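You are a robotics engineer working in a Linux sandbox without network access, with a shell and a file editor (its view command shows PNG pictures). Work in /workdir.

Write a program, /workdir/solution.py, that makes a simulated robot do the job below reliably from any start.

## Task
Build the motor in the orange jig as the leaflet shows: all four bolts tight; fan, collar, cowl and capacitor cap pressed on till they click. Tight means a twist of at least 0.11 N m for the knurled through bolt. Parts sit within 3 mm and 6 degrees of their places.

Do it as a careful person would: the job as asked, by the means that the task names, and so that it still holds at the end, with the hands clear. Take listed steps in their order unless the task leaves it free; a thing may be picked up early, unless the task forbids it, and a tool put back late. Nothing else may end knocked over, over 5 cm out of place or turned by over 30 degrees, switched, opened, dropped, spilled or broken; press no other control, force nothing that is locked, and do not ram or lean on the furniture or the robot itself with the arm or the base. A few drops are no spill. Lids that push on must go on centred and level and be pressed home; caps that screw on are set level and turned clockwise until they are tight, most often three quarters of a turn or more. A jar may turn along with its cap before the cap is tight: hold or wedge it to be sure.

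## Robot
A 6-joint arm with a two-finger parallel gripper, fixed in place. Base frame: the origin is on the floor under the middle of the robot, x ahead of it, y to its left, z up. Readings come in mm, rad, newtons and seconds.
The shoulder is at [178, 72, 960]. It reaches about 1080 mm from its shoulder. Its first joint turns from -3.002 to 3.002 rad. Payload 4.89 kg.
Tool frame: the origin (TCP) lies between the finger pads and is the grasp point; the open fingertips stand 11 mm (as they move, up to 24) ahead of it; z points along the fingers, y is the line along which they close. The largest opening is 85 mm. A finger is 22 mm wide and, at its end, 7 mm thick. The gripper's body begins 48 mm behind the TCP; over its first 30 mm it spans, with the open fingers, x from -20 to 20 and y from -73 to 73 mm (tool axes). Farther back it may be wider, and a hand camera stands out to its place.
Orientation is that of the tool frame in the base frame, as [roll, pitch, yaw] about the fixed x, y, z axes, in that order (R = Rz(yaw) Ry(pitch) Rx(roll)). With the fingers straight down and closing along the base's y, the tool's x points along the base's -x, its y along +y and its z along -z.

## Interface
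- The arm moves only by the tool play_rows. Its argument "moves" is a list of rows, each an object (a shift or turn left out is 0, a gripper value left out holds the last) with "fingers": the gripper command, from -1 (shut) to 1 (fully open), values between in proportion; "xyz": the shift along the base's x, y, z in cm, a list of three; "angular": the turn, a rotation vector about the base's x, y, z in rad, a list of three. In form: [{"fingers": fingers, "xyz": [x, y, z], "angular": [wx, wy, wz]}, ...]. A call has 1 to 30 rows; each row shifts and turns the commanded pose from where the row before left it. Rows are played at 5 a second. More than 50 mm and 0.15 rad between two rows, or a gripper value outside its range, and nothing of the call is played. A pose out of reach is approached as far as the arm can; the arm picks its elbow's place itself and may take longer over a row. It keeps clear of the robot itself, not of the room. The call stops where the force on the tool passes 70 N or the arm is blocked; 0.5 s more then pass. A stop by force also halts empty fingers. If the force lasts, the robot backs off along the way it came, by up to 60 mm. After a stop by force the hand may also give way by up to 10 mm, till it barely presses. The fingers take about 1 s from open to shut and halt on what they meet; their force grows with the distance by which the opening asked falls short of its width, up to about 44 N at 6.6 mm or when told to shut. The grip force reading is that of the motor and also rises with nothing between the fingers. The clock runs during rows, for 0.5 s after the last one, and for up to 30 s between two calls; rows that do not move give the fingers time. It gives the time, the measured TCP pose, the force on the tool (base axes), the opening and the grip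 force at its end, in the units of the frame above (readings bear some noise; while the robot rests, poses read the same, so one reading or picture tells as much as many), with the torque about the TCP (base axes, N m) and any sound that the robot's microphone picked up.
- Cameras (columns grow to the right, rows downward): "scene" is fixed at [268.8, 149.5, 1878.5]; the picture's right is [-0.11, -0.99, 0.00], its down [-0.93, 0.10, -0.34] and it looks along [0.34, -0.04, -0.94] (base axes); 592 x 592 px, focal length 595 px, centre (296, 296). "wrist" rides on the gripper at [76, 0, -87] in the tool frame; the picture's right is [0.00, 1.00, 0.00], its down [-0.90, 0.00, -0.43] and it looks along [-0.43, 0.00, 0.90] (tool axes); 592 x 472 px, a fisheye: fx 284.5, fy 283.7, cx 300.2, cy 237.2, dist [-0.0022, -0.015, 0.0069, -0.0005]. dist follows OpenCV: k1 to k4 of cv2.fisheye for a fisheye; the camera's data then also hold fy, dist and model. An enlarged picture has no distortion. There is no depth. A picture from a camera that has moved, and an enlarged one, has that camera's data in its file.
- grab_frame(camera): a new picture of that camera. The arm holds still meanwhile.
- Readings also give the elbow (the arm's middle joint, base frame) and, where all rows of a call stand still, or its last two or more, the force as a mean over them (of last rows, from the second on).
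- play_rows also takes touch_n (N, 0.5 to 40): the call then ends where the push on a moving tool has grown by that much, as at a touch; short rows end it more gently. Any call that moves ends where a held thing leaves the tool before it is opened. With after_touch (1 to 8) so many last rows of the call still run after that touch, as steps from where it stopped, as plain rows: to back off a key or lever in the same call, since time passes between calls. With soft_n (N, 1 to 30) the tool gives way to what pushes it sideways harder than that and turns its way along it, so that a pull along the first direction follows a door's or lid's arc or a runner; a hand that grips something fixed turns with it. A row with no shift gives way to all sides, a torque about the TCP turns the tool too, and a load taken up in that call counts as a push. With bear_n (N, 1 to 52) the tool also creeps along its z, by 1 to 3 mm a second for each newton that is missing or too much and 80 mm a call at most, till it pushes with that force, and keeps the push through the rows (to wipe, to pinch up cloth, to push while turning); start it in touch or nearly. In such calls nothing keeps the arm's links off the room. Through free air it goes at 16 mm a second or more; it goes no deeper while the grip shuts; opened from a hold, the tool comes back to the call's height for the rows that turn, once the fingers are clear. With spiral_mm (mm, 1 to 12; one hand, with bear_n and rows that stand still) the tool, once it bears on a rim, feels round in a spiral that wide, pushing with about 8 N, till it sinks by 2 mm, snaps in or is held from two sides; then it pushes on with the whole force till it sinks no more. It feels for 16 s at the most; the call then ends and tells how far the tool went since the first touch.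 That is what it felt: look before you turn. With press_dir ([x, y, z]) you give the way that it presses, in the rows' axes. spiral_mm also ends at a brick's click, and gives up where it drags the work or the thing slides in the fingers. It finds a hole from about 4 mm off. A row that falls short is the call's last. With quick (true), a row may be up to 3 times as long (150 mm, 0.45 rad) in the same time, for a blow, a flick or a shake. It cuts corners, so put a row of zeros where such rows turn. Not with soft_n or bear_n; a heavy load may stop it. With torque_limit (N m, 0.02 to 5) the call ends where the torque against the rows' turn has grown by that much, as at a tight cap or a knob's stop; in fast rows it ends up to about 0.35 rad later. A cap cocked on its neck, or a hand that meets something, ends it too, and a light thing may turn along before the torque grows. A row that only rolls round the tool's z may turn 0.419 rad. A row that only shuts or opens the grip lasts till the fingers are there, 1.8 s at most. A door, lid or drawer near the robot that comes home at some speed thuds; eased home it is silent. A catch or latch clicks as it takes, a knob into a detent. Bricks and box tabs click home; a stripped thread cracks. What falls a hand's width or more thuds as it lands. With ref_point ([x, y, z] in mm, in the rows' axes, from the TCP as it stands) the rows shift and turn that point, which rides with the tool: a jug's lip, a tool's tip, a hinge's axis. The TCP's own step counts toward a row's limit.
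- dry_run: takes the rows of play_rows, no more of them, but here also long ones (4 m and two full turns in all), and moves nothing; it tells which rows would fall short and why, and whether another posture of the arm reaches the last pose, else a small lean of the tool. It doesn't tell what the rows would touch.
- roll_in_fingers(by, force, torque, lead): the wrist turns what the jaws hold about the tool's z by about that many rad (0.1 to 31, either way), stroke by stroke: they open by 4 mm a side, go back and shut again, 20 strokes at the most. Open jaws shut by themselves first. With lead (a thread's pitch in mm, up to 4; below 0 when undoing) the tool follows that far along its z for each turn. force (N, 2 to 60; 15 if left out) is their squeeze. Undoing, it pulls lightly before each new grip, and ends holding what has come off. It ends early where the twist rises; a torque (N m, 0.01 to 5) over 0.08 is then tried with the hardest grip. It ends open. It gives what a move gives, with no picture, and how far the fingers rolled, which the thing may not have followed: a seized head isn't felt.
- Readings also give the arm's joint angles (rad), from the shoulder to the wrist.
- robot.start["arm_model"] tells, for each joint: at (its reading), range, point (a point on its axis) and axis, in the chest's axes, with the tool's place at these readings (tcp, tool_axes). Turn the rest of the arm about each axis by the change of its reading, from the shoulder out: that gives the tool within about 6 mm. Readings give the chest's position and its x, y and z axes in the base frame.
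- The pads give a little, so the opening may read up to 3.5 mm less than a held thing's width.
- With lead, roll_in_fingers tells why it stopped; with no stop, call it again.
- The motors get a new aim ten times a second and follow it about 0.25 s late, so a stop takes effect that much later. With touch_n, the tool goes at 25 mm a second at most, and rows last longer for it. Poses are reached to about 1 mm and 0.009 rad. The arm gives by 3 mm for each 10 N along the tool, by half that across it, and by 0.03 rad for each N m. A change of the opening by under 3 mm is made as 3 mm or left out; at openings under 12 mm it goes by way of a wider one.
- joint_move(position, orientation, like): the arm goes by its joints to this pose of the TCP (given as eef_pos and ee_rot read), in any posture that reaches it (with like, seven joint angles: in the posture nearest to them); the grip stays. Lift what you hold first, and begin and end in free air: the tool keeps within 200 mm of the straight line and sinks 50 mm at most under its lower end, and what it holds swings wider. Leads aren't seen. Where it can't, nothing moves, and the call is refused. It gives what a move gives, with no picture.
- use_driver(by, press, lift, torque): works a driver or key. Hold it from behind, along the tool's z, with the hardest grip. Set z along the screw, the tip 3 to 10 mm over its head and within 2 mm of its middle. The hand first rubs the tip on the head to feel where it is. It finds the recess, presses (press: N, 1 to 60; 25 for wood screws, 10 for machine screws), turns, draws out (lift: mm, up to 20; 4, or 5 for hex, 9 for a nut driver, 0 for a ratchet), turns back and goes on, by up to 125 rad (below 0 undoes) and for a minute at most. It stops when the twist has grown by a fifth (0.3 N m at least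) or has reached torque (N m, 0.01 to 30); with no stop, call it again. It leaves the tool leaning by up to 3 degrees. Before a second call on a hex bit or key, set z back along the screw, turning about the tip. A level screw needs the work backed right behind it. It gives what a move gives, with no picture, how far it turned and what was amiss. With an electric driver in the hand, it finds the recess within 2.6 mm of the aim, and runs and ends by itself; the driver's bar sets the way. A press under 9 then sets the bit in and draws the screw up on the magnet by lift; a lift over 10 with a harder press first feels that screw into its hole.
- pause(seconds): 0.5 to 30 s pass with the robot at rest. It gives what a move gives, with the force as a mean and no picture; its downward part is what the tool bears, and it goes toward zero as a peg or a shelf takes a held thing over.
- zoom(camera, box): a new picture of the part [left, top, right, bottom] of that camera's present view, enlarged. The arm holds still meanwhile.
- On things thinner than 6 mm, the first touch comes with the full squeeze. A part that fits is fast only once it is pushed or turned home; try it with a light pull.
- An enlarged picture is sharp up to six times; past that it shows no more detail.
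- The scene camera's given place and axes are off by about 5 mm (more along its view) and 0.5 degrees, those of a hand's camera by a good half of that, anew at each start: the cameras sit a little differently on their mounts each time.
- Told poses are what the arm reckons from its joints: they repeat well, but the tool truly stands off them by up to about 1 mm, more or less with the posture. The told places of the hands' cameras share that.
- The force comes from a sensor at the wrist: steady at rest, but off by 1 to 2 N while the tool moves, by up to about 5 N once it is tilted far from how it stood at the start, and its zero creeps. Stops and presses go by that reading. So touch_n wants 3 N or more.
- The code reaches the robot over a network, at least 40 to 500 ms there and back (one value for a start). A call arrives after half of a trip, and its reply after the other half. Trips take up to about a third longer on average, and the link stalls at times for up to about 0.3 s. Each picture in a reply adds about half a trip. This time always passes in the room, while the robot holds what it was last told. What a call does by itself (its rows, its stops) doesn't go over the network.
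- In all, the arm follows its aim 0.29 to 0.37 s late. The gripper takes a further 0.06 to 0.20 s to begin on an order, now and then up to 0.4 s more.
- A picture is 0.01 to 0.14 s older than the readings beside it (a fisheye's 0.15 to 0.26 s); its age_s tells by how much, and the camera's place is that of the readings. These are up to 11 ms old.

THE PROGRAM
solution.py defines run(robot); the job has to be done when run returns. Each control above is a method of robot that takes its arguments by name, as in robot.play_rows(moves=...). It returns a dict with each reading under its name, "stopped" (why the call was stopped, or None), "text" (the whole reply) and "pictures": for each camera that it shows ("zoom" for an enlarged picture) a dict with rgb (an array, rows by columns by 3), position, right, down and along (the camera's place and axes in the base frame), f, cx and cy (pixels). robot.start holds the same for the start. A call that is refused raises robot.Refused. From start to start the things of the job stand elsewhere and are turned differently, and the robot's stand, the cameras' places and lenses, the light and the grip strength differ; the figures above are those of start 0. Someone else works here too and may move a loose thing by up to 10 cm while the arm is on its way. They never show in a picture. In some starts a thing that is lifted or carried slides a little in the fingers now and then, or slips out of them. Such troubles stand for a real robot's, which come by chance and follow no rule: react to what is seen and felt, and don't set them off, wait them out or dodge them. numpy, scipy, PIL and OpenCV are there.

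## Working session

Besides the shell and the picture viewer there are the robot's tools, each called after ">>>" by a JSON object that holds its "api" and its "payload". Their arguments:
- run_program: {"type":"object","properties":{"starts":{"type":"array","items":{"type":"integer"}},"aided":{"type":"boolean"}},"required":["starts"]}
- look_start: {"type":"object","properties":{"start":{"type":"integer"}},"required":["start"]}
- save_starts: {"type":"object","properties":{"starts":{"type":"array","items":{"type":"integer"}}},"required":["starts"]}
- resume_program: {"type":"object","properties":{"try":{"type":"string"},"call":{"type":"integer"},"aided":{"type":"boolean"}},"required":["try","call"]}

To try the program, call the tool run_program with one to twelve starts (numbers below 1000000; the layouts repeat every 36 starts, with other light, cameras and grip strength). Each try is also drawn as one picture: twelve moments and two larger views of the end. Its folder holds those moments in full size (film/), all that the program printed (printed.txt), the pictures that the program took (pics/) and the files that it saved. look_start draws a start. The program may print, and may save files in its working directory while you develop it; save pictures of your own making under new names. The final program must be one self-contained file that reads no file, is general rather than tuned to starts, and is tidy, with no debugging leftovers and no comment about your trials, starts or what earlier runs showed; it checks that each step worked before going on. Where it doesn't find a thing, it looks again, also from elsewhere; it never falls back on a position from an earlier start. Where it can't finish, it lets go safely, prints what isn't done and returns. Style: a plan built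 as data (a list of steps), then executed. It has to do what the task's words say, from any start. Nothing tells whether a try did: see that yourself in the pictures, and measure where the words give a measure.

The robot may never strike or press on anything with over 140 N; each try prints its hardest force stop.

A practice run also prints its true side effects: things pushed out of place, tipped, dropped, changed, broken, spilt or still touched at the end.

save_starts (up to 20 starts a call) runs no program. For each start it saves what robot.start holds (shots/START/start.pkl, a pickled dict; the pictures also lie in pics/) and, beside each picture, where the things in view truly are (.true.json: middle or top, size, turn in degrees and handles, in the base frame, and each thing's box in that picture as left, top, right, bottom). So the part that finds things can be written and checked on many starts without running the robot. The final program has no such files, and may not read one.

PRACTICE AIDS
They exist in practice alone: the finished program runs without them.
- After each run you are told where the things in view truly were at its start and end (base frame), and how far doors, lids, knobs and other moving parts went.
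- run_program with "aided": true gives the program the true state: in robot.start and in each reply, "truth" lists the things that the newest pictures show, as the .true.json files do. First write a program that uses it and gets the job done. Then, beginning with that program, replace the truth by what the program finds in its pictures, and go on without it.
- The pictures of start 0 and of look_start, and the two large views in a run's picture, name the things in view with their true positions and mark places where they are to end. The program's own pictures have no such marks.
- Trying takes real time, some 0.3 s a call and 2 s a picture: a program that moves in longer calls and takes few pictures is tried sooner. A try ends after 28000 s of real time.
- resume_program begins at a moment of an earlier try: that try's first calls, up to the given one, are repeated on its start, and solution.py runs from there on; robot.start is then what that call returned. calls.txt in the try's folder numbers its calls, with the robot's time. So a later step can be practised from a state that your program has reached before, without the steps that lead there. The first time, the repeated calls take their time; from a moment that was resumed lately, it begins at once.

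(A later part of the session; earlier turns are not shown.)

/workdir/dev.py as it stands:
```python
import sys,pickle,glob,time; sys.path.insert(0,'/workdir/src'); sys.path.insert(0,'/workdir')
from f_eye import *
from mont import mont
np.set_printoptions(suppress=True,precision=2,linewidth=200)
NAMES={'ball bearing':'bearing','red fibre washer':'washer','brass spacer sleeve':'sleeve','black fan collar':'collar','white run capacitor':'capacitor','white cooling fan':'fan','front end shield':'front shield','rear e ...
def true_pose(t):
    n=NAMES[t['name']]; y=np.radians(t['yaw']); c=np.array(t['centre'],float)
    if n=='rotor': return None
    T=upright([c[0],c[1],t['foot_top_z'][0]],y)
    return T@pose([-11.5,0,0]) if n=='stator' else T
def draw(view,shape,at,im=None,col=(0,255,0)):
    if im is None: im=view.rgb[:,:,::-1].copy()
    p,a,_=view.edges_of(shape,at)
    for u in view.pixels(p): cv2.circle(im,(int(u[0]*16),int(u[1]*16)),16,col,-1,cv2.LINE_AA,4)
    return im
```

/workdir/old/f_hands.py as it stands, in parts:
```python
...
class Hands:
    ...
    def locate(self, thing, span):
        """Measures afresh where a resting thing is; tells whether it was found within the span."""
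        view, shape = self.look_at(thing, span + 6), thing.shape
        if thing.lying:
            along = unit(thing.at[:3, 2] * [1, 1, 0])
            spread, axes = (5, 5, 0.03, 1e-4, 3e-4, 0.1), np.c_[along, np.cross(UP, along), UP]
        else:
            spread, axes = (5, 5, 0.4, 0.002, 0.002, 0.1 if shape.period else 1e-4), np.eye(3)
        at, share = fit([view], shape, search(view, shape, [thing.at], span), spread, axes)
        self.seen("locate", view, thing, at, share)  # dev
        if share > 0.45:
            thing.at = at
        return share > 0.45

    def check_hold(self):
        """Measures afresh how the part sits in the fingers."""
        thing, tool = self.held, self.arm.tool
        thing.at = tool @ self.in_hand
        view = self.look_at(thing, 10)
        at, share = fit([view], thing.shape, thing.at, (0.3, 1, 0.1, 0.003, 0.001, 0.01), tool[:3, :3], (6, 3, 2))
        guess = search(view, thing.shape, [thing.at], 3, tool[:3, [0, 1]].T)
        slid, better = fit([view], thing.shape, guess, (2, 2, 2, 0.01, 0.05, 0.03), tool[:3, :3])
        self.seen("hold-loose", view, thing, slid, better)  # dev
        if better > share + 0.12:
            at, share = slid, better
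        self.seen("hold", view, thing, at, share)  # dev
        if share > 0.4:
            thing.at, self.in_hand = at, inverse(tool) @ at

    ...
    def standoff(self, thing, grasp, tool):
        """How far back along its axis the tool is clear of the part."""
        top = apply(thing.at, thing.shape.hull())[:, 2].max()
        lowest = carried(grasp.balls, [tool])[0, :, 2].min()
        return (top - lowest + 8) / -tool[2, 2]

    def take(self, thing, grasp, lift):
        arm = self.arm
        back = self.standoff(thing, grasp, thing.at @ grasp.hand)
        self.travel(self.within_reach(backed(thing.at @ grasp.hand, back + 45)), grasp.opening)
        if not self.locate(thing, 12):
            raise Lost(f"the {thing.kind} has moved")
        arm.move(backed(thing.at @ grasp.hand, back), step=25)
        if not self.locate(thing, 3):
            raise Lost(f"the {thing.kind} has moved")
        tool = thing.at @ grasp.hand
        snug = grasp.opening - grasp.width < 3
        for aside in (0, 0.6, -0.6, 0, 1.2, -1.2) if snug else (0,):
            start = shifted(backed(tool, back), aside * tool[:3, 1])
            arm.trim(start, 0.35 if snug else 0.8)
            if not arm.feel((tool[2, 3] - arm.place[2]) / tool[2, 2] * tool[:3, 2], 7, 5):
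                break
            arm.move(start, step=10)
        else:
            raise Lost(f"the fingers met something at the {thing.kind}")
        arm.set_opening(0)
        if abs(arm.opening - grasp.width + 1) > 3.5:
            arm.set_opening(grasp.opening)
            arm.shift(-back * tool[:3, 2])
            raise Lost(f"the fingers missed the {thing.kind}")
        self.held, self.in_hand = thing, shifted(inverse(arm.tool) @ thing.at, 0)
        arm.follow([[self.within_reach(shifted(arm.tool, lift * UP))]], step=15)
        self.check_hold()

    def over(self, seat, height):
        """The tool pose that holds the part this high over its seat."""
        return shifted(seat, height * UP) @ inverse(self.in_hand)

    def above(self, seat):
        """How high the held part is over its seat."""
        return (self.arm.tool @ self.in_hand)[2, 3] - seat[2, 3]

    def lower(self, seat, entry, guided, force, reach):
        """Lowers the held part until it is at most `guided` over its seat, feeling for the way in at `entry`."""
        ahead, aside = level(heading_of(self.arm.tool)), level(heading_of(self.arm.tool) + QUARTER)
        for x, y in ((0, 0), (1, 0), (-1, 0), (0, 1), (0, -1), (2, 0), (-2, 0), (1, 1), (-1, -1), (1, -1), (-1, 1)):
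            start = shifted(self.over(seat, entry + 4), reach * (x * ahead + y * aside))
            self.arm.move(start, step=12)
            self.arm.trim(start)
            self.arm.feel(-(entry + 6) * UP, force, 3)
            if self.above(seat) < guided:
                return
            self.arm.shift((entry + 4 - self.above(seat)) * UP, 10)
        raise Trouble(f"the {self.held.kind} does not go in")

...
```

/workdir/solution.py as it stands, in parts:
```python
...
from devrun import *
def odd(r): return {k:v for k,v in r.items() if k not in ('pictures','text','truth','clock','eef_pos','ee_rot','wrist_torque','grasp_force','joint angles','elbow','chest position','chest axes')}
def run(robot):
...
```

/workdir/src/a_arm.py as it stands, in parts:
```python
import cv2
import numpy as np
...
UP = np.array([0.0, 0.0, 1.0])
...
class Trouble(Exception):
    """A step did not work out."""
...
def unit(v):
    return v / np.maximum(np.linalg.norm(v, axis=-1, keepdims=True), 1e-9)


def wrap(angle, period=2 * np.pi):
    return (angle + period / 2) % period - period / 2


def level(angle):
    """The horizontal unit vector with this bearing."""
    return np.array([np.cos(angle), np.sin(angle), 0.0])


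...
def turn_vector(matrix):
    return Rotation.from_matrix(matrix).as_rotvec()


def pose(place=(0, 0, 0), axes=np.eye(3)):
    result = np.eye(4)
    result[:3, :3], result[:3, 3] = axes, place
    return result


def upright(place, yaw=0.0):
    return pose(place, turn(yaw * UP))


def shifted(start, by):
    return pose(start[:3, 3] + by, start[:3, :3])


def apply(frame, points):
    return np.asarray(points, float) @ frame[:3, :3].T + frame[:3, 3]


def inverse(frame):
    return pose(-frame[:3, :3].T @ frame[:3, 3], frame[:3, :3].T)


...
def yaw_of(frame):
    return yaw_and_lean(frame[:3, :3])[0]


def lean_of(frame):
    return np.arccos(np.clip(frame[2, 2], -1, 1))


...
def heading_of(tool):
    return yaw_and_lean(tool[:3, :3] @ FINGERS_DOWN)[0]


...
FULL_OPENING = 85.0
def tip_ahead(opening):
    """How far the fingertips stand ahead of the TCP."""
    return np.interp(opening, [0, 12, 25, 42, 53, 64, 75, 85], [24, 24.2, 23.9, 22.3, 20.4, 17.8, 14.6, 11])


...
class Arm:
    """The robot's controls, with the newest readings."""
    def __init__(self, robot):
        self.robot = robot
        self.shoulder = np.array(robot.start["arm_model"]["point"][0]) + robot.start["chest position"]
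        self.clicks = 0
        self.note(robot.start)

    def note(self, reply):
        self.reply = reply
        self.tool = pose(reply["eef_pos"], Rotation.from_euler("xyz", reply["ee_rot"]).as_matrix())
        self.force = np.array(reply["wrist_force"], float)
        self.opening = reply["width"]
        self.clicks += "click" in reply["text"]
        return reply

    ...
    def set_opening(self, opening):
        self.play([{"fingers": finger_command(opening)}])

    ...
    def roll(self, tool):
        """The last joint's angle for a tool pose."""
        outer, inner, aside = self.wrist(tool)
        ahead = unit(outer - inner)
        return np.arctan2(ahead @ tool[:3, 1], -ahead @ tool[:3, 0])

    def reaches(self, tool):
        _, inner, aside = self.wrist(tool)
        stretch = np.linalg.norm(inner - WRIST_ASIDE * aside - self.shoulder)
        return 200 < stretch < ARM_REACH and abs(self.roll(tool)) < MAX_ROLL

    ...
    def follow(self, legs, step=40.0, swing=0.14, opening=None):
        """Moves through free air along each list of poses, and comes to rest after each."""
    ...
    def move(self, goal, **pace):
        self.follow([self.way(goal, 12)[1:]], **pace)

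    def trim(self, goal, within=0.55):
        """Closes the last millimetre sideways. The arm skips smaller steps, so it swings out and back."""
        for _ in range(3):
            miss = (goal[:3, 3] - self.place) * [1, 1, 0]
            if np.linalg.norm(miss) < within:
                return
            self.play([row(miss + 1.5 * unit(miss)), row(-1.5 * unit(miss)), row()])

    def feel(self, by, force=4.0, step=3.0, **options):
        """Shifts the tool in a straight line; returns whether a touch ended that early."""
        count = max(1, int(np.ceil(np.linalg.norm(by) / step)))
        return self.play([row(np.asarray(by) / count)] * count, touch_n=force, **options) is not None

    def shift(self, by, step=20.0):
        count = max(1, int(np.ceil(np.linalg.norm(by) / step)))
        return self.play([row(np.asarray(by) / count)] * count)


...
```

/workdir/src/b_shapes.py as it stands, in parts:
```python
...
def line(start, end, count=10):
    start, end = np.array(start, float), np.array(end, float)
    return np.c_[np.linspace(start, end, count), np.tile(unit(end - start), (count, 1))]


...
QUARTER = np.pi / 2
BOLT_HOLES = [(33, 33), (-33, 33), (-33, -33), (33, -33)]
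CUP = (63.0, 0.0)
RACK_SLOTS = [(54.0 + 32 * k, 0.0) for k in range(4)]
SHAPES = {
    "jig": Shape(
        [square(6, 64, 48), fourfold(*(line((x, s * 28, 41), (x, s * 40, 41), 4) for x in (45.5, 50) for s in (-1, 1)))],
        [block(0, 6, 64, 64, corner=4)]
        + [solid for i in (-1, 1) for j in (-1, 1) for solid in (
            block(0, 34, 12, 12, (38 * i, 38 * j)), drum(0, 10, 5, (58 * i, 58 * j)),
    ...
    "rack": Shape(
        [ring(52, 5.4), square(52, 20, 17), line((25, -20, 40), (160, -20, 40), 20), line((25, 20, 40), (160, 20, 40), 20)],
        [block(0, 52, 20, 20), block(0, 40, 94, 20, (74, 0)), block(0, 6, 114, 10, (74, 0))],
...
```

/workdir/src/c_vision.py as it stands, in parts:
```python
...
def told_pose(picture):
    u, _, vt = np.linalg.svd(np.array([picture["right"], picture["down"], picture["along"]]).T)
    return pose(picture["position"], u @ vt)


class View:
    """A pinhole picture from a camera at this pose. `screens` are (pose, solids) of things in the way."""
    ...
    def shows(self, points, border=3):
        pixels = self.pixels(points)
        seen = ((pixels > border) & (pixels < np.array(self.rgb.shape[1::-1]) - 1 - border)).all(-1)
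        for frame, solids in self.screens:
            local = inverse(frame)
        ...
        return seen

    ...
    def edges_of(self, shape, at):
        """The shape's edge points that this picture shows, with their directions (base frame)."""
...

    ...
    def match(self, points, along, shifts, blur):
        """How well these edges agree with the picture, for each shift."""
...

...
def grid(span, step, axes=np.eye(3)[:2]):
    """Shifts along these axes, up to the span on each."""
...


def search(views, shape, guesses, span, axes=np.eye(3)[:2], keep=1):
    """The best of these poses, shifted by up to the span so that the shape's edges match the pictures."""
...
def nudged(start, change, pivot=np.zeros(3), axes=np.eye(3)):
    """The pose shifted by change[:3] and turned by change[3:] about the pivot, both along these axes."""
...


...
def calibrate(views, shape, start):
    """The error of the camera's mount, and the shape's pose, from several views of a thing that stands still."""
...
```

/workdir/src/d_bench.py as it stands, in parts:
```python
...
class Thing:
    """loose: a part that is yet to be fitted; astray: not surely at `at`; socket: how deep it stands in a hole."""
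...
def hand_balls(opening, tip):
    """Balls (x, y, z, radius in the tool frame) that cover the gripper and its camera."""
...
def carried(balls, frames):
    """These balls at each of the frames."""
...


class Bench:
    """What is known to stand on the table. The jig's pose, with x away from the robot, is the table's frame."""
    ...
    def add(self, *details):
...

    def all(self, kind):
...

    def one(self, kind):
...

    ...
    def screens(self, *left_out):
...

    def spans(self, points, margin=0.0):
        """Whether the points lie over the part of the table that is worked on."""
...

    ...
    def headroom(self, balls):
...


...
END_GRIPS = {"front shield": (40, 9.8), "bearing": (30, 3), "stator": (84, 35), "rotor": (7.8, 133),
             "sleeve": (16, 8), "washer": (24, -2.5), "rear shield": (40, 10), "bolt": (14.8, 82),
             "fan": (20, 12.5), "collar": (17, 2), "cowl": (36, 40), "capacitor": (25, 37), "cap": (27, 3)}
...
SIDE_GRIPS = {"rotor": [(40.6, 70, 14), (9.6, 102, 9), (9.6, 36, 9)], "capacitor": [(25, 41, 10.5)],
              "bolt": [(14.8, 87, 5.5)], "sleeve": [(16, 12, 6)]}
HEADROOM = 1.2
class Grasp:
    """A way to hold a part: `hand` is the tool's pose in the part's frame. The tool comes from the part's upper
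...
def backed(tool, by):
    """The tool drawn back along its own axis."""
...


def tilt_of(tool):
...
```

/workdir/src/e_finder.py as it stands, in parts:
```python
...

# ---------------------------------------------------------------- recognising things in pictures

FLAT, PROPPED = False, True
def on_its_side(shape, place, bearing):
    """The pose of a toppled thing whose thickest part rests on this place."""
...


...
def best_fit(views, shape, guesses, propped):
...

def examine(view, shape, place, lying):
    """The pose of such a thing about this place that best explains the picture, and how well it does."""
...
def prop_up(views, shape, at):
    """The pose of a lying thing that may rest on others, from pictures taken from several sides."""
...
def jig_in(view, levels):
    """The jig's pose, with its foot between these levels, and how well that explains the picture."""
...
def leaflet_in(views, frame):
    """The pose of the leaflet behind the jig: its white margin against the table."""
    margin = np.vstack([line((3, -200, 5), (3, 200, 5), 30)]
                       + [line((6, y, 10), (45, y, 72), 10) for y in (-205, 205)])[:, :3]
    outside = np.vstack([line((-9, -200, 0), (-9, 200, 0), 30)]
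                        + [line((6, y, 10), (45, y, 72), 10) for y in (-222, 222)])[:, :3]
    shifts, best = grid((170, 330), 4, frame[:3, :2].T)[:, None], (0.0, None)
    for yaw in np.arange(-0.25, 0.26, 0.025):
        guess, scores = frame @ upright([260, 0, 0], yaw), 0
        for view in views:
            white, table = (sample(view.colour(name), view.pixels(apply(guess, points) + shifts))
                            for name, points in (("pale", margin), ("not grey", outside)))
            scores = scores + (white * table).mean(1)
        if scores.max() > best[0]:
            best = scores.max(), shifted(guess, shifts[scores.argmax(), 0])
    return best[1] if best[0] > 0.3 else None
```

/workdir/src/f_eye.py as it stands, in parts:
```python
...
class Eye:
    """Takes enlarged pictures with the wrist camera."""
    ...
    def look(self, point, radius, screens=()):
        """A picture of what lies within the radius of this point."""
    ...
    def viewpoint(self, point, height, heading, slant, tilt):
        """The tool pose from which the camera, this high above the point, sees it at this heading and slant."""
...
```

View /tmp/m.png

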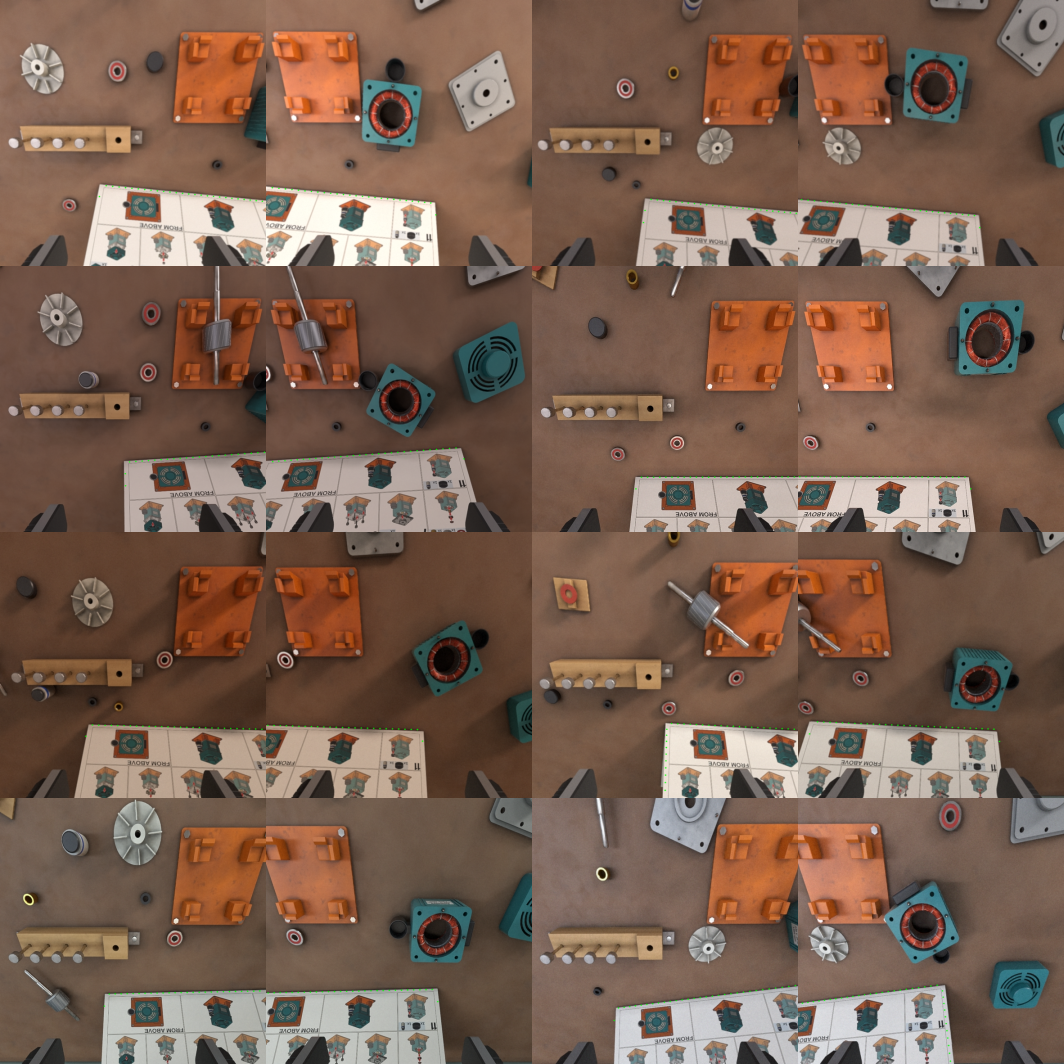

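```bash
cd /workdir && python3 - <<'E'
s=open('src/e_finder.py').read()
s=s.replace("grid((170, 330), 4,","grid((120, 250), 5,").replace("upright([260, 0, 0], yaw)","upright([240, 0, 0], yaw)").replace("np.arange(-0.25, 0.26, 0.025)","np.arange(-0.24, 0.25, 0.03)")
open('src/e_finder.py','w').write(s)
s=open('src/b_shapes.py').read()
s=s.replace("line((25, -20, 40), (160, -20, 40), 20), line((25, 20, 40), (160, 20, 40), 20)],","*(line((25, y, 40), (160, y, 40), 36) for y in (-20, 20))],")
open('src/b_shapes.py','w').write(s)
E
cat > src/g_hands.py <<'E'
from f_eye import *  # dev

# ---------------------------------------------------------------- handling

# Where a part is tried when it does not go in at once: steps ahead and aside.
FEELERS = [(0, 0), (0, 0), (1, 0), (-1, 0), (0, 1), (0, -1), (2, 0), (-2, 0), (1, 1), (-1, -1), (1, -1), (-1, 1)]
# The pitches and offsets of grasps, the handiest first.
END_STYLES = [(0, 0), (0.25, 0), (-0.25, 0), (0, 4.5), (0, -4.5), (0.5, 0), (-0.5, 0), (0.25, 4), (-0.25, -4),
              (0.75, 0), (-0.75, 0)]
SIDE_STYLES = [(0.785, 0), (0.6, 0), (0.95, 0), (1.2, 0), (1.5, 0), (-1.2, 0), (-0.95, 0), (-0.7, 0)]
TURNS = np.arange(24) * np.pi / 12


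def alike(shape, at):
    """The poses in which the shape looks as it does in this one."""
    return [at @ upright([0, 0, 0], yaw) for yaw in (np.arange(0, 6.28, shape.period) if shape.period else TURNS)]


class Hands:
    """Takes, carries and sets down the things on the bench."""

    def __init__(self, arm, eye, bench):
        self.arm, self.eye, self.bench = arm, eye, bench
        self.held = self.grasp = self.in_hand = self.home = self.gripped = None

    # -- moving

    def within_reach(self, tool):
        inward = -unit((tool[:3, 3] - self.arm.shoulder) * [1, 1, 0])
        return next((near for near in (shifted(tool, d * inward) for d in range(0, 300, 4)) if self.arm.reaches(near)), tool)

    def lowest(self, way, balls, gap):
        """For each pose of the way, the least height of the tool that leaves this gap."""
        swept, others = carried(balls, way), self.bench.others(self.held)
        low = gap - self.bench.headroom(swept)
        high = low + 384

        def free(lift):
            return self.bench.room(swept + lift[:, None, None] * [0, 0, 1, 0], others, gap) >= gap

        high = np.where(free(low), low, high)
        for _ in range(6):
            middle = (low + high) / 2
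            clear = free(middle)
            low, high = np.where(clear, low, middle), np.where(clear, middle, high)
        return high + [step[2, 3] for step in way]

    def travel(self, goal, opening=None):
        """Goes to the goal clear of everything. A part is carried low, and round things rather than over them."""
        arm = self.arm
        balls = hand_balls(max(arm.opening, opening or 0), tip_ahead(min(arm.opening, opening or FULL_OPENING)))
        across = (goal[:3, 3] - arm.place) * [1, 1, 0]
        swing = np.linalg.norm(turn_vector(goal[:3, :3] @ arm.tool[:3, :3].T))
        straight = arm.way(goal, int(max(np.linalg.norm(across) / 18, 6 * swing, 2)))
        if self.held is None:
            height = max(self.lowest(straight, balls, 20).max(), arm.place[2], goal[2, 3])
            route = [self.within_reach(shifted(step, (height - step[2, 3]) * UP)) for step in straight]
        else:
            hull = apply(self.in_hand, self.held.shape.hull())
            balls = np.vstack([balls, np.c_[hull, np.zeros(len(hull))]])
            bulges = np.linalg.norm(across) * np.array([0, 0.15, -0.15, 0.3, -0.3, 0.5, -0.5])
            route = min((self.carry_route(straight, balls, bulge * unit(np.cross(UP, across))) for bulge in bulges),
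                        key=lambda option: option[0])[1]
        arm.follow([route[:1], route[1:], [goal]], step=25 if self.held else 45, opening=opening)

    def carry_route(self, straight, balls, bulge):
        """The way, bent sideways by the bulge and following the heights of the things below: (cost, poses)."""
        way = [shifted(step, np.sin(s) * bulge) for step, s in zip(straight, np.linspace(0, np.pi, len(straight)))]
        least = self.lowest(way, balls, 14)
        apart = np.abs(np.subtract.outer(*[np.arange(len(way))] * 2))
        heights = (least - 45 * np.maximum(apart - 1, 0)).max(1)
        way = [shifted(step, (height - step[2, 3]) * UP) for step, height in zip(way, heights)]
        route = [self.within_reach(step) for step in way]
        places = np.array([step[:3, 3] for step in route])
        astray = np.linalg.norm(places - [step[:3, 3] for step in way], axis=1) + 50 * ~self.bench.spans(places, 50)
        lengths = np.linalg.norm(np.gradient(places[:, :2], axis=0), axis=1)
        return (lengths * (self.bench.headroom(carried(balls, route)) + 20 + 10 * astray)).sum(), route

    def rise(self, by):
        self.arm.follow([[self.within_reach(shifted(self.arm.tool, by * UP))]], step=15)

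    # -- looking

    def look_at(self, thing, margin):
        reach = max(thing.shape.radius, thing.shape.height / 2)
        return self.eye.look(thing.middle, reach + margin, self.bench.screens(thing, self.held))

    def locate(self, thing, span, propped=FLAT):
        """Measures afresh where a resting thing is; tells whether it was found within the span."""
        view, guesses = self.look_at(thing, span + 6), [thing.at]
        if propped:
            sight = unit(view.eye - thing.middle)
            guesses = [shifted(thing.at, nearer * sight) for nearer in range(-2, 14, 2)]
        at, share = best_fit([view], thing.shape, search([view], thing.shape, guesses, span, keep=3), propped)
        self.seen("locate", view, thing, at, share)  # dev
        thing.astray = share < (0.35 if thing.kind == "rotor" else 0.47)
        if not thing.astray:
            thing.at = at
        return not thing.astray

    def check_hold(self):
        """Measures afresh how the part sits in the fingers, in which it may have slid."""
        thing, tool, shape = self.held, self.arm.tool, self.held.shape
        if abs(self.arm.opening - self.gripped) > 2.5:
            raise Trouble(f"the {thing.kind} has slipped in the fingers")
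        thing.at = tool @ self.in_hand
        view, axes = self.look_at(thing, 12), tool[:3, :3]
        at, share = fit([view], shape, thing.at, (0.3, 1, 0.15, 0.003, 0.001, 0.01), axes, (6, 3, 2))
        if share < 0.85:
            pads = apply(tool, [0, 0, tip_ahead(self.gripped) - 5])
            guesses = [nudged(thing.at, np.array([0, 0, 0, 0, tilt, 0]), pads, axes) for tilt in np.arange(-6, 7) * 0.04]
            for guess in search([view], shape, guesses, (7, 9), axes[:, [0, 2]].T, keep=4):
                slid, better = fit([view], shape, guess, (3, 1, 3, 0.01, 0.05, 0.03), axes)
                self.seen("hold-loose", view, thing, slid, better)  # dev
                if better > share + 0.1:
                    at, share = slid, better - 0.1
        self.seen("hold", view, thing, at, share)  # dev
        if share < 0.25:
            raise Trouble(f"the {thing.kind} is not seen in the fingers")
        thing.at, self.in_hand = at, inverse(tool) @ at

    # -- choosing a grasp

    def grasps(self, thing, pitch, aside):
        if thing.lying:
            return [Grasp(azimuth, pitch, *grip) for grip in SIDE_GRIPS[thing.kind] for azimuth in TURNS]
        width, height = END_GRIPS[thing.kind]
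        height = max(height, self.bench.table + HEADROOM + 0.1 - thing.at[2, 3])
        return [Grasp(azimuth, pitch, width, height, aside=aside) for azimuth in (TURNS[::12] if thing.kind == "stator" else TURNS)]

    def merit(self, grasp, at, others):
        """How good the grasp is with the part at this pose; below zero if it won't do."""
        tool = at @ grasp.hand
        if tilt_of(tool) > 1.2 or not self.arm.reaches(shifted(tool, 15 * UP)):
            return -1.0
        balls = carried(grasp.balls, [backed(tool, back) for back in (0, 15, 40, 80)])
        gap = self.bench.room(balls, others, 6).min()
        if gap < 0.7 or self.bench.headroom(balls).min() < HEADROOM:
            return -1.0
        return gap + 9 - 3 * tilt_of(tool) - 0.2 * abs(grasp.aside) - 0.6 * abs(self.arm.roll(tool))

    def choose_grasp(self, thing, seats, release, others=None, suits=lambda grasp: True):
        """The best grasp that has room both where the part is and `release` over one of the seats, with that seat."""
        others, best = self.bench.others(thing) if others is None else others, (0, None, None)
        for style in SIDE_STYLES if thing.lying else END_STYLES:
            options = [(self.merit(grasp, thing.at, others), grasp) for grasp in self.grasps(thing, *style) if suits(grasp)]
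            for here, grasp in sorted(options, key=lambda option: -option[0])[:5 if thing.shape.period else 2]:
                if here > 0:
                    there = [self.merit(grasp, shifted(seat, release * UP), others) for seat in seats]
                    worth = here + max(there) - (4 if thing.lying and grasp.width < 10 else 0)
                    if max(there) > 0 and worth > best[0]:
                        best = worth, grasp, seats[np.argmax(there)]
            if best[0] > 24:
                break
        return best[1:]

    # -- taking and putting

    def standoff(self, thing, grasp):
        """How far back along its axis the tool is clear of the part."""
        tool = thing.at @ grasp.hand
        top = apply(thing.at, thing.shape.hull())[:, 2].max()
        return (top - carried(grasp.balls, [tool])[0, :, 2].min() + 8) / -tool[2, 2]

    def straddle(self, thing, grasp):
        """Brings the open fingers down on both sides of the part."""
        arm, back = self.arm, min(self.standoff(thing, grasp), 70)
        self.travel(self.within_reach(backed(thing.at @ grasp.hand, back + 45)), grasp.opening)
        if not self.locate(thing, 10):
            raise Trouble(f"the {thing.kind} is not where it was")
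        arm.move(self.within_reach(backed(thing.at @ grasp.hand, back)), step=25)
        if not self.locate(thing, 3):
            raise Trouble(f"the {thing.kind} is not where it was")
        tool = thing.at @ grasp.hand
        snug = grasp.opening - grasp.width < 3
        for aside in (0, 0.6, -0.6, 0, 1.2, -1.2) if snug else (0, 0):
            start = shifted(backed(tool, back), aside * tool[:3, 1])
            arm.trim(start, 0.35 if snug else 0.7)
            touched = arm.feel((tool[2, 3] - arm.place[2]) / tool[2, 2] * tool[:3, 2], 7, 5)
            if not touched or arm.place[2] < tool[2, 3] + 2:
                return
            arm.move(start, step=10)
        thing.astray = True
        raise Trouble(f"the fingers met something beside the {thing.kind}")

    def take(self, thing, grasp):
        arm = self.arm
        self.straddle(thing, grasp)
        if thing.middle[2] < self.bench.table + 3:
            arm.feel(-4 * UP, 3, 1)
        arm.set_opening(0)
        if abs(arm.opening - grasp.width + 1) > 3:
            arm.set_opening(grasp.opening)
            thing.astray = True
            raise Trouble(f"the fingers missed the {thing.kind}")
        self.held, self.grasp, self.home, self.gripped = thing, grasp, thing.at, arm.opening
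        self.in_hand = inverse(arm.tool) @ thing.at
        self.rise(thing.socket + 14)
        self.check_hold()

    def over(self, seat, height):
        """The tool pose that holds the part this high over its seat."""
        return shifted(seat, height * UP) @ inverse(self.in_hand)

    def above(self, seat):
        """How high the held part is over its seat."""
        return (self.arm.tool @ self.in_hand)[2, 3] - seat[2, 3]

    def lower(self, seat, entry, release, reach=1.5):
        """Carries the part over its seat and lowers it to `release` or less, feeling for the way in below `entry`."""
        arm = self.arm
        self.travel(self.over(seat, entry + 14))
        ahead, aside = level(heading_of(arm.tool)), level(heading_of(arm.tool) + QUARTER)
        self.check_hold()
        for x, y in FEELERS:
            start = shifted(self.over(seat, entry + 6), reach * (x * ahead + y * aside))
            arm.move(start, step=12)
            arm.trim(start)
            arm.feel(-(entry + 8.5) * UP, 8 if self.grasp.width > 39 else 6, 3)
            self.note("lowered", self.above(seat), arm.force)  # dev
            if self.above(seat) > release:
                self.check_hold()
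            if self.above(seat) <= release:
                return
            arm.shift((entry + 6 - self.above(seat)) * UP, 10)
        raise Trouble(f"the {self.held.kind} does not go in")

    def let_go(self, seat):
        thing, self.held = self.held, None
        self.arm.set_opening(self.grasp.opening)
        thing.at = seat
        self.arm.follow([[self.within_reach(backed(self.arm.tool, min(self.standoff(thing, self.grasp), 70) + 25))]], step=15)

    def withdraw(self):
        """After a trouble: puts back what is still held, and lifts the hand clear."""
        arm, thing = self.arm, self.held
        if thing:
            arm.rest(1.0)
            thing.at, thing.astray = arm.tool @ self.in_hand, True
            if arm.opening > max(self.gripped - 6, 4):
                self.rise(20)
                self.lower(self.home, thing.socket + 30, max(thing.socket - 15, 0) or 45)
                self.let_go(self.home)
            else:
                self.held = None
                arm.set_opening(self.grasp.opening)
        self.rise(max(self.bench.table + 200 - arm.place[2], 30))
E
cat > src/h_scout.py <<'E'
from g_hands import *  # dev

# ---------------------------------------------------------------- looking for things

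SOUGHT = ["rack", "rear shield", "front shield", "stator", "cowl", "fan", "capacitor", "rotor", "bearing", "bearing",
          "washer", "sleeve", "cap", "collar"]
STATIONS = [(150, -135), (150, 135), (150, 400), (-90, 400), (-90, 135), (-90, -135), (-90, -400), (150, -400)]
# Each further round of looking comes from another side and asks less of a match.
ROUNDS = [(0.0, 0.66), (0.9, 0.58), (-0.9, 0.5), (2.2, 0.47)]
# Heading, slant and tilt of the views of the jig from which the camera's mount is measured.
MOUNT_VIEWS = [(0, 0.3, 0), (1.5, 0.3, 0), (-1.5, 0.3, 0), (0, 0.75, 0.45), (0, -0.15, -0.45), (0, -0.05, 0), (1, 0.7, 0.4)]
REST_HEIGHT, BOLT_SOCKET, ROTOR_SOCKET, RACK_FLOOR = 14.0, 36.0, 48.0, 4.0


def find_jig(arm, eye):
    """The jig's rough pose, with x away from the robot."""
    start, scene = arm.tool, arm.robot.start["pictures"]["scene"]
    levels = (start[2, 3] - 450, start[2, 3] - 100)
    for swing in (0, 0.7, -0.7, 1.4, -1.4):
        if swing:
            arm.move(shifted(upright([0, 0, 0], swing) @ start, 100 * UP))
            scene = arm.robot.grab_frame(camera="scene")["pictures"]["scene"]
        at, share = jig_in(View(scene, told_pose(scene)), levels)
        if share < 0.7:
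            at, share = jig_in(eye.look(apply(arm.tool @ eye.mount, [0, 0, 300]), 600), levels)
        if share > 0.6:
            bearing = np.arctan2(*(at[:3, 3] - arm.shoulder)[1::-1])
            return upright(at[:3, 3], bearing + wrap(yaw_of(at) - bearing, QUARTER))
    raise Trouble("the jig is not to be seen")


class Scout:
    """Finds out where the things on the bench are."""

    def __init__(self, hands):
        self.hands, self.arm, self.eye, self.bench = hands, hands.arm, hands.eye, hands.bench

    def go_and_see(self, point, height, heading):
        """Moves the camera this high over the table, to where it sees the point as steeply as the arm allows."""
        point = np.array([point[0], point[1], self.bench.table])
        outward = np.arctan2(*(point - self.arm.shoulder)[1::-1])
        tools = [self.eye.viewpoint(point, height, outward + share * wrap(heading - outward), slant, tilt)
                 for slant, tilt in ((0.2, 0), (0.35, 0), (0.45, 0.15), (0.6, 0.3), (0.75, 0.45), (0.9, 0.6))
                 for share in (1, 0.5)]
        balls = hand_balls(FULL_OPENING, tip_ahead(FULL_OPENING))
        free = [tool for tool in tools if self.arm.reaches(tool) and self.hands.lowest([tool], balls, 20)[0] <= tool[2, 3]]
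        if free or height > 450:
            self.hands.travel(free[0] if free else self.hands.within_reach(tools[-1]), FULL_OPENING)
        else:
            self.go_and_see(point, height + 60, heading)

    def measure_jig(self):
        """Finds the jig exactly, and with it the table's height and the true mount of the camera."""
        bench, jig = self.bench, self.bench.one("jig")
        self.go_and_see(jig.middle, 390, yaw_of(jig.at))
        at, share = jig_in(self.eye.look(jig.middle, 160), (bench.table - 70, bench.table + 70))
        if share < 0.4:
            raise Trouble("the jig is not where it seemed to be")
        at = upright(at[:3, 3], yaw_of(jig.at) + wrap(yaw_of(at) - yaw_of(jig.at), QUARTER))
        middle, views = apply(at, [0, 0, 20]), []
        for heading, slant, tilt in MOUNT_VIEWS:
            tool = self.eye.viewpoint(middle, 260 * np.cos(slant), yaw_of(at) + heading, slant, tilt)
            self.hands.travel(self.hands.within_reach(tool))
            views.append(self.eye.look(middle, 100))
        fix, at, share = calibrate(views, jig.shape, at)
        self.hands.note("calibrated", fix[:3, 3], at[:3, 3], share)  # dev
        if share < 0.6:
            raise Trouble("the views of the jig do not agree")
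        self.eye.mount = self.eye.mount @ fix
        jig.at, bench.frame, bench.table = at, at, at[2, 3]

    def candidates(self, view, kind):
        """Free places that look like such a thing in this picture, likeliest first: (place, lying)."""
        shape, bench, found = SHAPES[kind], self.bench, []
        postures = [(0.0, False)] * (kind not in ("rotor", "bolt")) + [(0.0, True)] * bool(shape.toppled)
        for foot, lying in postures + [(REST_HEIGHT, False)] * (kind == "washer"):
            colours = shape.toppled[3] if lying else shape.colours
            size = max(outer for _, _, outer, _ in colours)
            spots = view.spots(colours, bench.table + foot, np.clip(size / 18, 1, 3), 25)
            free = [(score, place) for score, place in spots if score > 0.3 and bench.spans(place)
                    and view.shows(place[None] + colours[0][0] * UP, 12)[0]
                    and bench.room(np.r_[place + colours[0][0] * UP, 1][None], bench.things, 1) > 0]
            for _, place in free[:2 if lying and kind != "bolt" else 4]:
                at, share = examine(view, shape, place, lying)
                found.append((share, at))
        return [at for share, at in sorted(found, key=lambda item: -item[0])[:3] if share > 0.33]

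    def scan(self, point, height, heading, sought, sure):
        """Looks round the point for the sought things, and moves those it recognises to the bench."""
        bench = self.bench
        self.go_and_see(point, height, heading)
        wide = self.eye.look(np.array([point[0], point[1], bench.table]), 0.72 * height)
        for thing in list(sought):
            wide.screens, best = wide.screens[:1] + bench.screens(), (sure, None)
            for thing.at in self.candidates(wide, thing.kind):
                close = self.hands.look_at(thing, 30 if thing.kind == "washer" else 10)
                guesses = search([close], thing.shape, [thing.at], 3)
                at, share = best_fit([close], thing.shape, guesses, thing.kind == "rotor")
                self.hands.seen("scan", close, thing, at, share)  # dev
                share += 0.2 * thing.lying
                if share > best[0] and close.edges_of(thing.shape, at)[2] > 0.55:
                    best = share, at, close
                if best[0] > 0.8:
                    break
            if best[1] is not None:
                sought.remove(thing)
                self.enter(thing, *best[1:])
        return wide

    def enter(self, thing, at, view):
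        """Puts a thing that was found on the bench, with what belongs to it."""
        bench = self.bench
        thing.at, thing.astray, thing.socket, thing.loose = at, False, 0.0, thing.kind != "rack"
        bench.things.append(thing)
        if thing.kind == "rack":
            for slot in RACK_SLOTS:
                bench.add("bolt", at @ pose([*slot, RACK_FLOOR]), True, BOLT_SOCKET)
        if thing.kind == "washer" and at[2, 3] > bench.table + REST_HEIGHT / 2:
            bench.things = bench.others(*bench.all("rest"))
            view.screens = view.screens[:1] + bench.screens()
            rest, share = examine(view, SHAPES["rest"], at[:3, 3] - REST_HEIGHT * UP, False)
            self.hands.seen("rest", view, Thing("rest", rest), rest, share)  # dev
            bench.add("rest", rest, False)

    def sweep(self, sought):
        """Goes over the whole table until the sought things and the leaflet are found."""
        bench, views = self.bench, []
        for turned, sure in ROUNDS:
            for station in STATIONS:
                if not sought and bench.all("leaflet"):
                    return
                views.append(self.scan(apply(bench.frame, [*station, 0]), 390, yaw_of(bench.frame) + turned, sought, sure))
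                if len(views) > 1 and not bench.all("leaflet"):
                    leaflet = leaflet_in(views[-2:], bench.frame)
                    if leaflet is not None:
                        bench.add("leaflet", leaflet, False)
        if sought:
            raise Trouble("not to be seen: " + ", ".join(thing.kind for thing in sought))

    def survey(self):
        self.bench.things = self.bench.all("jig")
        self.sweep([Thing(kind, None) for kind in SOUGHT])
        self.size_up(self.bench.one("rotor"))

    def size_up(self, thing):
        """Measures a lying thing from several sides, since it may rest on others."""
        views, bearing = [], np.arctan2(*(thing.middle - self.arm.shoulder)[1::-1])
        for turned in (0.0, 1.1, -1.1):
            self.go_and_see(thing.middle + 35 * level(bearing + turned + np.pi), 230, bearing + turned)
            views.append(self.hands.look_at(thing, 20))
        at, share = prop_up(views, thing.shape, thing.at)
        along, radius, slope, _ = thing.shape.toppled
        place = apply(at, [0, 0, along])
        if place[2] < self.bench.table + radius + 2 and abs(at[2, 2] - slope) < 0.03:
            flat = on_its_side(thing.shape, np.r_[place[:2], self.bench.table], np.arctan2(at[1, 2], at[0, 2]))
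            at, share = best_fit(views, thing.shape, [flat], FLAT)
        for view in views: self.hands.seen("size", view, thing, at, share)  # dev
        thing.at = at

    def find_again(self, thing, seat=None):
        """Looks for a part that is astray: on its seat, round where it was last known, then everywhere."""
        bench, last = self.bench, thing.at
        bearing = np.arctan2(*(thing.middle - self.arm.shoulder)[1::-1])
        for expected in (seat, self.hands.home if thing.socket else None):
            if expected is not None and np.linalg.norm((expected - last)[:2, 3]) < 25:
                thing.at = expected
                self.go_and_see(thing.middle, thing.middle[2] - bench.table + 260, bearing)
                if self.hands.locate(thing, 4, PROPPED):
                    return
        bench.things.remove(thing)
        sought = [thing]
        try:
            for turned, sure in ROUNDS[:3]:
                if sought:
                    self.scan(apply(last, [0, 0, thing.shape.height / 2]), 330, bearing + turned, sought, sure)
            self.sweep(sought)
        finally:
            if sought:
                thing.at = last
                bench.things.append(thing)
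        if thing.lying:
            self.size_up(thing)
E
cat > src/i_job.py <<'E'
from h_scout import *  # dev

# ---------------------------------------------------------------- the plan


@dataclass
class Step:
    """action: the method of Job that does it. A part's seat lies at `offset`, turned by `yaw`, in the frame of the
    step named by `on`. It can first meet something `entry` over its seat, and may be let go `release` over it."""
    action: str
    name: str
    kind: str = ""
    on: str = ""
    offset: tuple = (0, 0, 0)
    entry: float = 0.0
    release: float = 2.0
    yaw: float = 0.0


PLAN = [
    Step("measure", "jig"),
    Step("survey", "parts"),
    Step("clear", "room in the jig"),
    Step("place", "front shield", "front shield", "jig", (0, 0, 34), entry=7),
    Step("place", "front bearing", "bearing", "front shield", (0, 0, 13), entry=5, release=3.5),
    Step("place", "stator", "stator", "front shield", (0, 0, 8), entry=8, yaw=-QUARTER),
    Step("stand", "rotor upright in the rack", "rotor"),
    Step("place", "rotor", "rotor", "front shield", (0, 0, -27), entry=56, release=20),
    Step("place", "sleeve", "sleeve", "rotor", (0, 0, 88), entry=70, release=14),
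    Step("place", "rear bearing", "bearing", "rotor", (0, 0, 107), entry=51, release=6),
    Step("place", "washer", "washer", "rotor", (0, 0, 116), entry=42, release=6),
    Step("place", "rear shield", "rear shield", "stator", (0, 0, 68), entry=55),
    *(Step("place", f"bolt {k + 1}", "bolt", "rear shield", (*hole, -69.2), entry=78, release=20)
      for k, hole in enumerate(BOLT_HOLES)),
    *(Step("tighten", f"bolt {k} tight", on=f"bolt {k}") for k in (1, 3, 2, 4)),
    Step("press", "fan", "fan", "rear shield", (0, 0, 23), entry=32, release=10),
    Step("press", "collar", "collar", "fan", (0, 0, 21.8), entry=11, release=6),
    Step("press", "cowl", "cowl", "rear shield", (0, 0, 3.2), entry=52, release=6),
    Step("place", "capacitor", "capacitor", "stator", (*CUP, 4), entry=30, release=10),
    Step("press", "capacitor cap", "cap", "capacitor", (0, 0, 44), entry=11, release=8),
    Step("leave", "hands clear"),
]
TRIES = 7
BOLT_TRAVEL, BOLT_TWIST, BOLT_PITCH = 3.1, 0.18, 0.8


class Job:
    """Carries out the steps of the plan; each can be tried again after a trouble."""

    def __init__(self, robot):
        self.arm = Arm(robot)
        self.eye = Eye(self.arm)
        self.bench = self.hands = self.scout = self.seat = None
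        self.parts = {}

    def do(self, step):
        """Tries the step until it has worked; returns whether it did."""
        self.seat = None
        for attempt in range(TRIES):
            try:
                if attempt:
                    self.recover(step)
                getattr(self, step.action)(step)
                return True
            except (Trouble, self.arm.robot.Refused) as trouble:
                print(f"{step.name}: {trouble}")
        return False

    def recover(self, step):
        if self.hands:
            self.hands.withdraw()
            for thing in [thing for thing in self.bench.things if thing.astray]:
                self.scout.find_again(thing, self.seat if thing is self.parts.get(step.name) else None)

    def give_up(self):
        """Puts down what is held and lifts the hand clear, as far as that can be done."""
        for _ in range(3 if self.hands else 0):
            try:
                return self.hands.withdraw()
            except (Trouble, self.arm.robot.Refused) as trouble:
                print(f"letting go: {trouble}")

    # -- getting ready

    def measure(self, step):
        self.bench = Bench(find_jig(self.arm, self.eye))
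        self.hands = Hands(self.arm, self.eye, self.bench)
        self.scout = Scout(self.hands)
        self.scout.measure_jig()
        self.parts[step.name] = self.bench.one("jig")

    def survey(self, step):
        self.scout.survey()

    def clear(self, step):
        """The rotor may lie where the motor is to stand."""
        rotor = self.bench.one("rotor")
        if np.abs(apply(inverse(self.bench.frame) @ rotor.at, rotor.shape.hull())[:, :2]).max(1).min() < 75:
            self.stand(step)

    def stand(self, step):
        """Stands the rotor in the rack's hole, long end up, where it can be taken from above."""
        hands, rotor, rack = self.hands, self.bench.one("rotor"), self.bench.one("rack")
        if not rotor.lying:
            return
        self.scout.go_and_see(rack.at[:3, 3], 230, yaw_of(self.bench.frame))
        hands.locate(rack, 4)
        rack.astray, self.parts[step.name] = False, rotor
        seats = alike(rotor.shape, rack.at @ pose([0, 0, RACK_FLOOR]))
        self.bring(rotor, seats, ROTOR_SOCKET, 25, lambda grasp: grasp.width > 40 and 0 < grasp.pitch < 1, reach=3)
        hands.let_go(self.seat)
        if not hands.locate(rotor, 3):
            raise Trouble("the rotor does not stand in the rack")
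        rotor.socket = ROTOR_SOCKET

    # -- moving parts

    def open_places(self, thing):
        """Poses on free parts of the table, from which the part is easy to take."""
        bench, spots = self.bench, apply(self.bench.frame, grid((180, 450), 30))
        spots = spots[bench.spans(spots, 85) & (np.abs(np.linalg.norm((spots - self.arm.shoulder)[:, :2], axis=1) - 600) < 170)]
        room = bench.room(np.c_[spots, np.zeros(len(spots))][:, None], bench.others(thing), 130)
        spots = spots[np.argsort(np.linalg.norm(spots - thing.middle, axis=1) - 6 * room)[:3]]
        if thing.kind in ("rotor", "bolt"):
            outward = [np.arctan2(*(spot - self.arm.shoulder)[1::-1]) for spot in spots]
            return [on_its_side(thing.shape, spot, bearing + turned)
                    for spot, bearing in zip(spots, outward) for turned in TURNS[3:22]]
        return [upright(spot, yaw) for spot in spots for yaw in TURNS]

    def set_aside(self, thing):
        """Moves a part to an open place; returns whether there was a way to take it."""
        grasp, place = self.hands.choose_grasp(thing, self.open_places(thing), 1.0)
        if grasp:
            self.hands.take(thing, grasp)
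            self.hands.lower(place, 0.0, 6.0)
            self.hands.let_go(place)
            thing.socket = 0.0
            if not self.hands.locate(thing, 10):
                raise Trouble(f"the {thing.kind} did not stay where it was put")
        return bool(grasp)

    def bring(self, thing, seats, entry, release, suits=lambda grasp: True, reach=1.5):
        """Takes the part and lowers it onto one of the seats; first moves it, or what hems it in, if need be."""
        hands, bench = self.hands, self.bench
        neighbours = [other for other in bench.others(thing) if other.loose and not other.socket
                      and np.linalg.norm(other.middle - thing.middle) < 170]
        movable = [thing] * (not thing.socket) + sorted(neighbours, key=lambda other: np.linalg.norm(other.middle - thing.middle))
        while True:
            grasp, seat = hands.choose_grasp(thing, seats, release, suits=suits)
            if grasp:
                break
            moved = next((other for other in movable if self.set_aside(other)), None)
            if moved is None:
                raise Trouble(f"there is no room to take the {thing.kind}")
            movable.remove(moved)
        self.seat = seat
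        hands.note("grasp", thing.kind, grasp.pitch, grasp.aside, grasp.width)  # dev
        hands.take(thing, grasp)
        hands.lower(seat, entry, release, reach)

    # -- assembling

    def part_and_seats(self, step):
        if step.name not in self.parts:
            free = [thing for thing in self.bench.all(step.kind) if thing.loose]
            self.parts[step.name] = min(free, key=lambda thing: np.linalg.norm(thing.middle - self.bench.frame[:3, 3]))
        thing = self.parts[step.name]
        return thing, alike(thing.shape, self.parts[step.on].at @ upright(step.offset, step.yaw))

    @staticmethod
    def sits(thing, seat):
        """Whether the part was last seen on this seat."""
        x, y, z = (thing.at - seat)[:3, 3]
        turned = wrap(yaw_of(thing.at) - yaw_of(seat), thing.shape.period) if thing.shape.period else 0.0
        return (np.hypot(x, y) < 2.2 and abs(z) < (3.5 if thing.kind == "rotor" else 1.6)
                and lean_of(thing.at) < 0.07 and abs(turned) < 0.07)

    def accept(self, thing, seat):
        """Checks that the part sits on its seat, and notes where exactly."""
        if not self.sits(thing, seat):
            self.hands.note("askew", (thing.at - seat)[:3, 3], lean_of(thing.at))  # dev
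            raise Trouble(f"the {thing.kind} does not sit right")
        yaw = yaw_of(seat) + (wrap(yaw_of(thing.at) - yaw_of(seat), thing.shape.period) if thing.shape.period else 0.0)
        thing.at, thing.loose = upright(np.r_[thing.middle[:2], seat[2, 3]], yaw), False

    def place(self, step):
        thing, seats = self.part_and_seats(step)
        if thing.kind == "rotor":
            self.stand(step)
        if not self.sits(thing, seats[0]):
            self.bring(thing, seats, step.entry, step.release)
            self.hands.let_go(self.seat)
            thing.socket = step.entry
            self.hands.locate(thing, 3, PROPPED)
            if thing.astray:
                raise Trouble(f"the {thing.kind} is not on its seat")
        self.accept(thing, seats[0])

    def tighten(self, step):
        """Rolls the bolt's head between the fingers until the twist is reached with the head down on the shield."""
        arm, hands, bolt = self.arm, self.hands, self.parts[step.on]
        tight = self.parts["rear shield"].at[2, 3] + 8 - 80.3
        grasp = Grasp(0.0, 0.0, 14.8, 87)
        for _ in range(4):
            bolt.at = upright(bolt.at[:3, 3], np.arctan2(*(bolt.middle - arm.shoulder)[1::-1]))
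            hands.straddle(bolt, grasp)
            reply = arm.note(arm.robot.roll_in_fingers(by=31, force=15, torque=BOLT_TWIST, lead=BOLT_PITCH))
            hands.rise(40)
            seen = hands.locate(bolt, 2, PROPPED)
            hands.note("rolled", reply["fingers rolled"], reply["stopped"], bolt.at[2, 3] - tight)  # dev
            bolt.astray = False
            if seen and "torque asked" in (reply["stopped"] or "") and bolt.at[2, 3] < tight + 1.2:
                return
        raise Trouble("the bolt does not come tight")

    def press(self, step):
        arm, hands = self.arm, self.hands
        thing, seats = self.part_and_seats(step)
        self.bring(thing, seats, step.entry, 30)
        clicks = arm.clicks
        for k in range(3):
            arm.feel(-10 * UP, 14, 1)
            hands.note("PRESS", hands.above(self.seat), arm.reply["text"])  # dev
            if arm.clicks > clicks:
                break
        hands.check_hold()
        hands.note("PRESSED", hands.above(self.seat))  # dev
        hands.let_go(shifted(self.seat, hands.above(self.seat) * UP))
        hands.locate(thing, 3, PROPPED)
        hands.note("FINAL", (thing.at - self.seat)[:3, 3])  # dev
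        thing.at, thing.loose, thing.astray = upright(thing.at[:3, 3], yaw_of(thing.at)), False, False

    def leave(self, step):
        self.hands.rise(80)


def run(robot):
    job = Job(robot)
    for done, step in enumerate(PLAN):
        print_step(job, step)  # dev
        if not job.do(step):
            job.give_up()
            print("Not done: " + ", ".join(step.name for step in PLAN[done:]))
            return
    print("The motor is built.")
E
sed -i 's/^import cv2$/from dataclasses import dataclass\n\nimport cv2/' src/a_arm.py
sed -i 's/from f_eye import/from i_job import/' dev.py
cat > devrun.py <<'E'
"""dev harness: counts calls, keeps overlays, logs"""
import os,pickle,time,sys,builtins,traceback
from dev import *
import i_job
def log(*a):
    with open('log.txt','a') as f: builtins.print(*[np.round(x,2) if isinstance(x,(float,np.floating)) else x for x in a],file=f)
class Counted:
    def __init__(self,robot,n=0): self.r=robot; self.n=n; self.start=robot.start
    def __getattr__(self,name):
        f=getattr(self.r,name)
        if not callable(f) or isinstance(f,type): return f
        def call(**k):
            self.n+=1; out=f(**k)
            if name not in('zoom','grab_frame'):
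                odd={a:b for a,b in out.items() if a not in ('pictures','text','truth','clock','eef_pos','ee_rot','wrist_torque','grasp_force','joint angles','elbow','chest position','chest axes','stopped','wrist_force','width','mean force') and 'allow' not in a}
                log('      #%d %.0fs %s %s'%(self.n,out['clock'],name[:5],{a:b for a,b in k.items() if a!='moves'} or ''),np.round(out['eef_pos'],1),'F',out['wrist_force'],'w',out['width'],odd or '',(out['stopped'] or '')[:70])
            return out
        return call
def seen(self,what,view,thing,at,share):
    n=self.arm.robot.n
    log(f'   #{n} {what} {thing.kind}: moved',at[:3,3]-thing.at[:3,3],np.degrees(turn_vector(at[:3,:3]@thing.at[:3,:3].T)).round(1),'share %.2f'%share,'at',(at[:3,3]-self.bench.table*UP).round(1))
    if what!='hold-loose': cv2.imwrite(f'o_{n:03d}_{what}_{thing.kind.replace(" ","_")}_{id(view)%97}.jpg',draw(view,thing.shape,at),[1,88])
    if what in('hold','locate','size') or share<.7 and what=='scan':
        os.makedirs('v',exist_ok=True)
        pickle.dump((cv2.imencode('.png',view.rgb)[1],view.f,view.centre,view.camera,view.screens,thing.kind,thing.at,at,self.arm.tool),open(f'v/{n:03d}_{what}.pkl','wb'))
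def loadview(path):
    png,f,c,cam,scr,kind,at0,at,tool=pickle.load(open(path,'rb'))
    return View(dict(rgb=cv2.imdecode(png,1),f=f,cx=c[0]+.5,cy=c[1]+.5),cam,scr),kind,at0,at,tool
Hands.seen=seen
Hands.note=lambda self,*a: log('  ',*a)
T0=time.time()
def print_step(job,step):
    log(f'== {step.name} at call {job.arm.robot.n}, clock {job.arm.reply["clock"]}, real {time.time()-T0:.0f}, cpu {time.process_time():.0f}')
    r=job.arm.robot; job.arm.robot=None
    os.makedirs('j',exist_ok=True); pickle.dump((job,r.n),open(f'j/{step.name.replace(" ","_")}.pkl','wb')); job.arm.robot=r
i_job.print_step=print_step
def both(*a): log('!!',*a); builtins.print(*a)
i_job.print=both
def run(robot): i_job.run(Counted(robot))
E
cat > devsol.py <<'E'
import sys; sys.path.insert(0,'/workdir')
from devrun import run
E
cp devsol.py solution.py; python3 -c "import devrun"
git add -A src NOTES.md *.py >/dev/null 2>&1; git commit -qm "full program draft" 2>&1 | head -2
```

```text
bash: line 841: git: command not found
```

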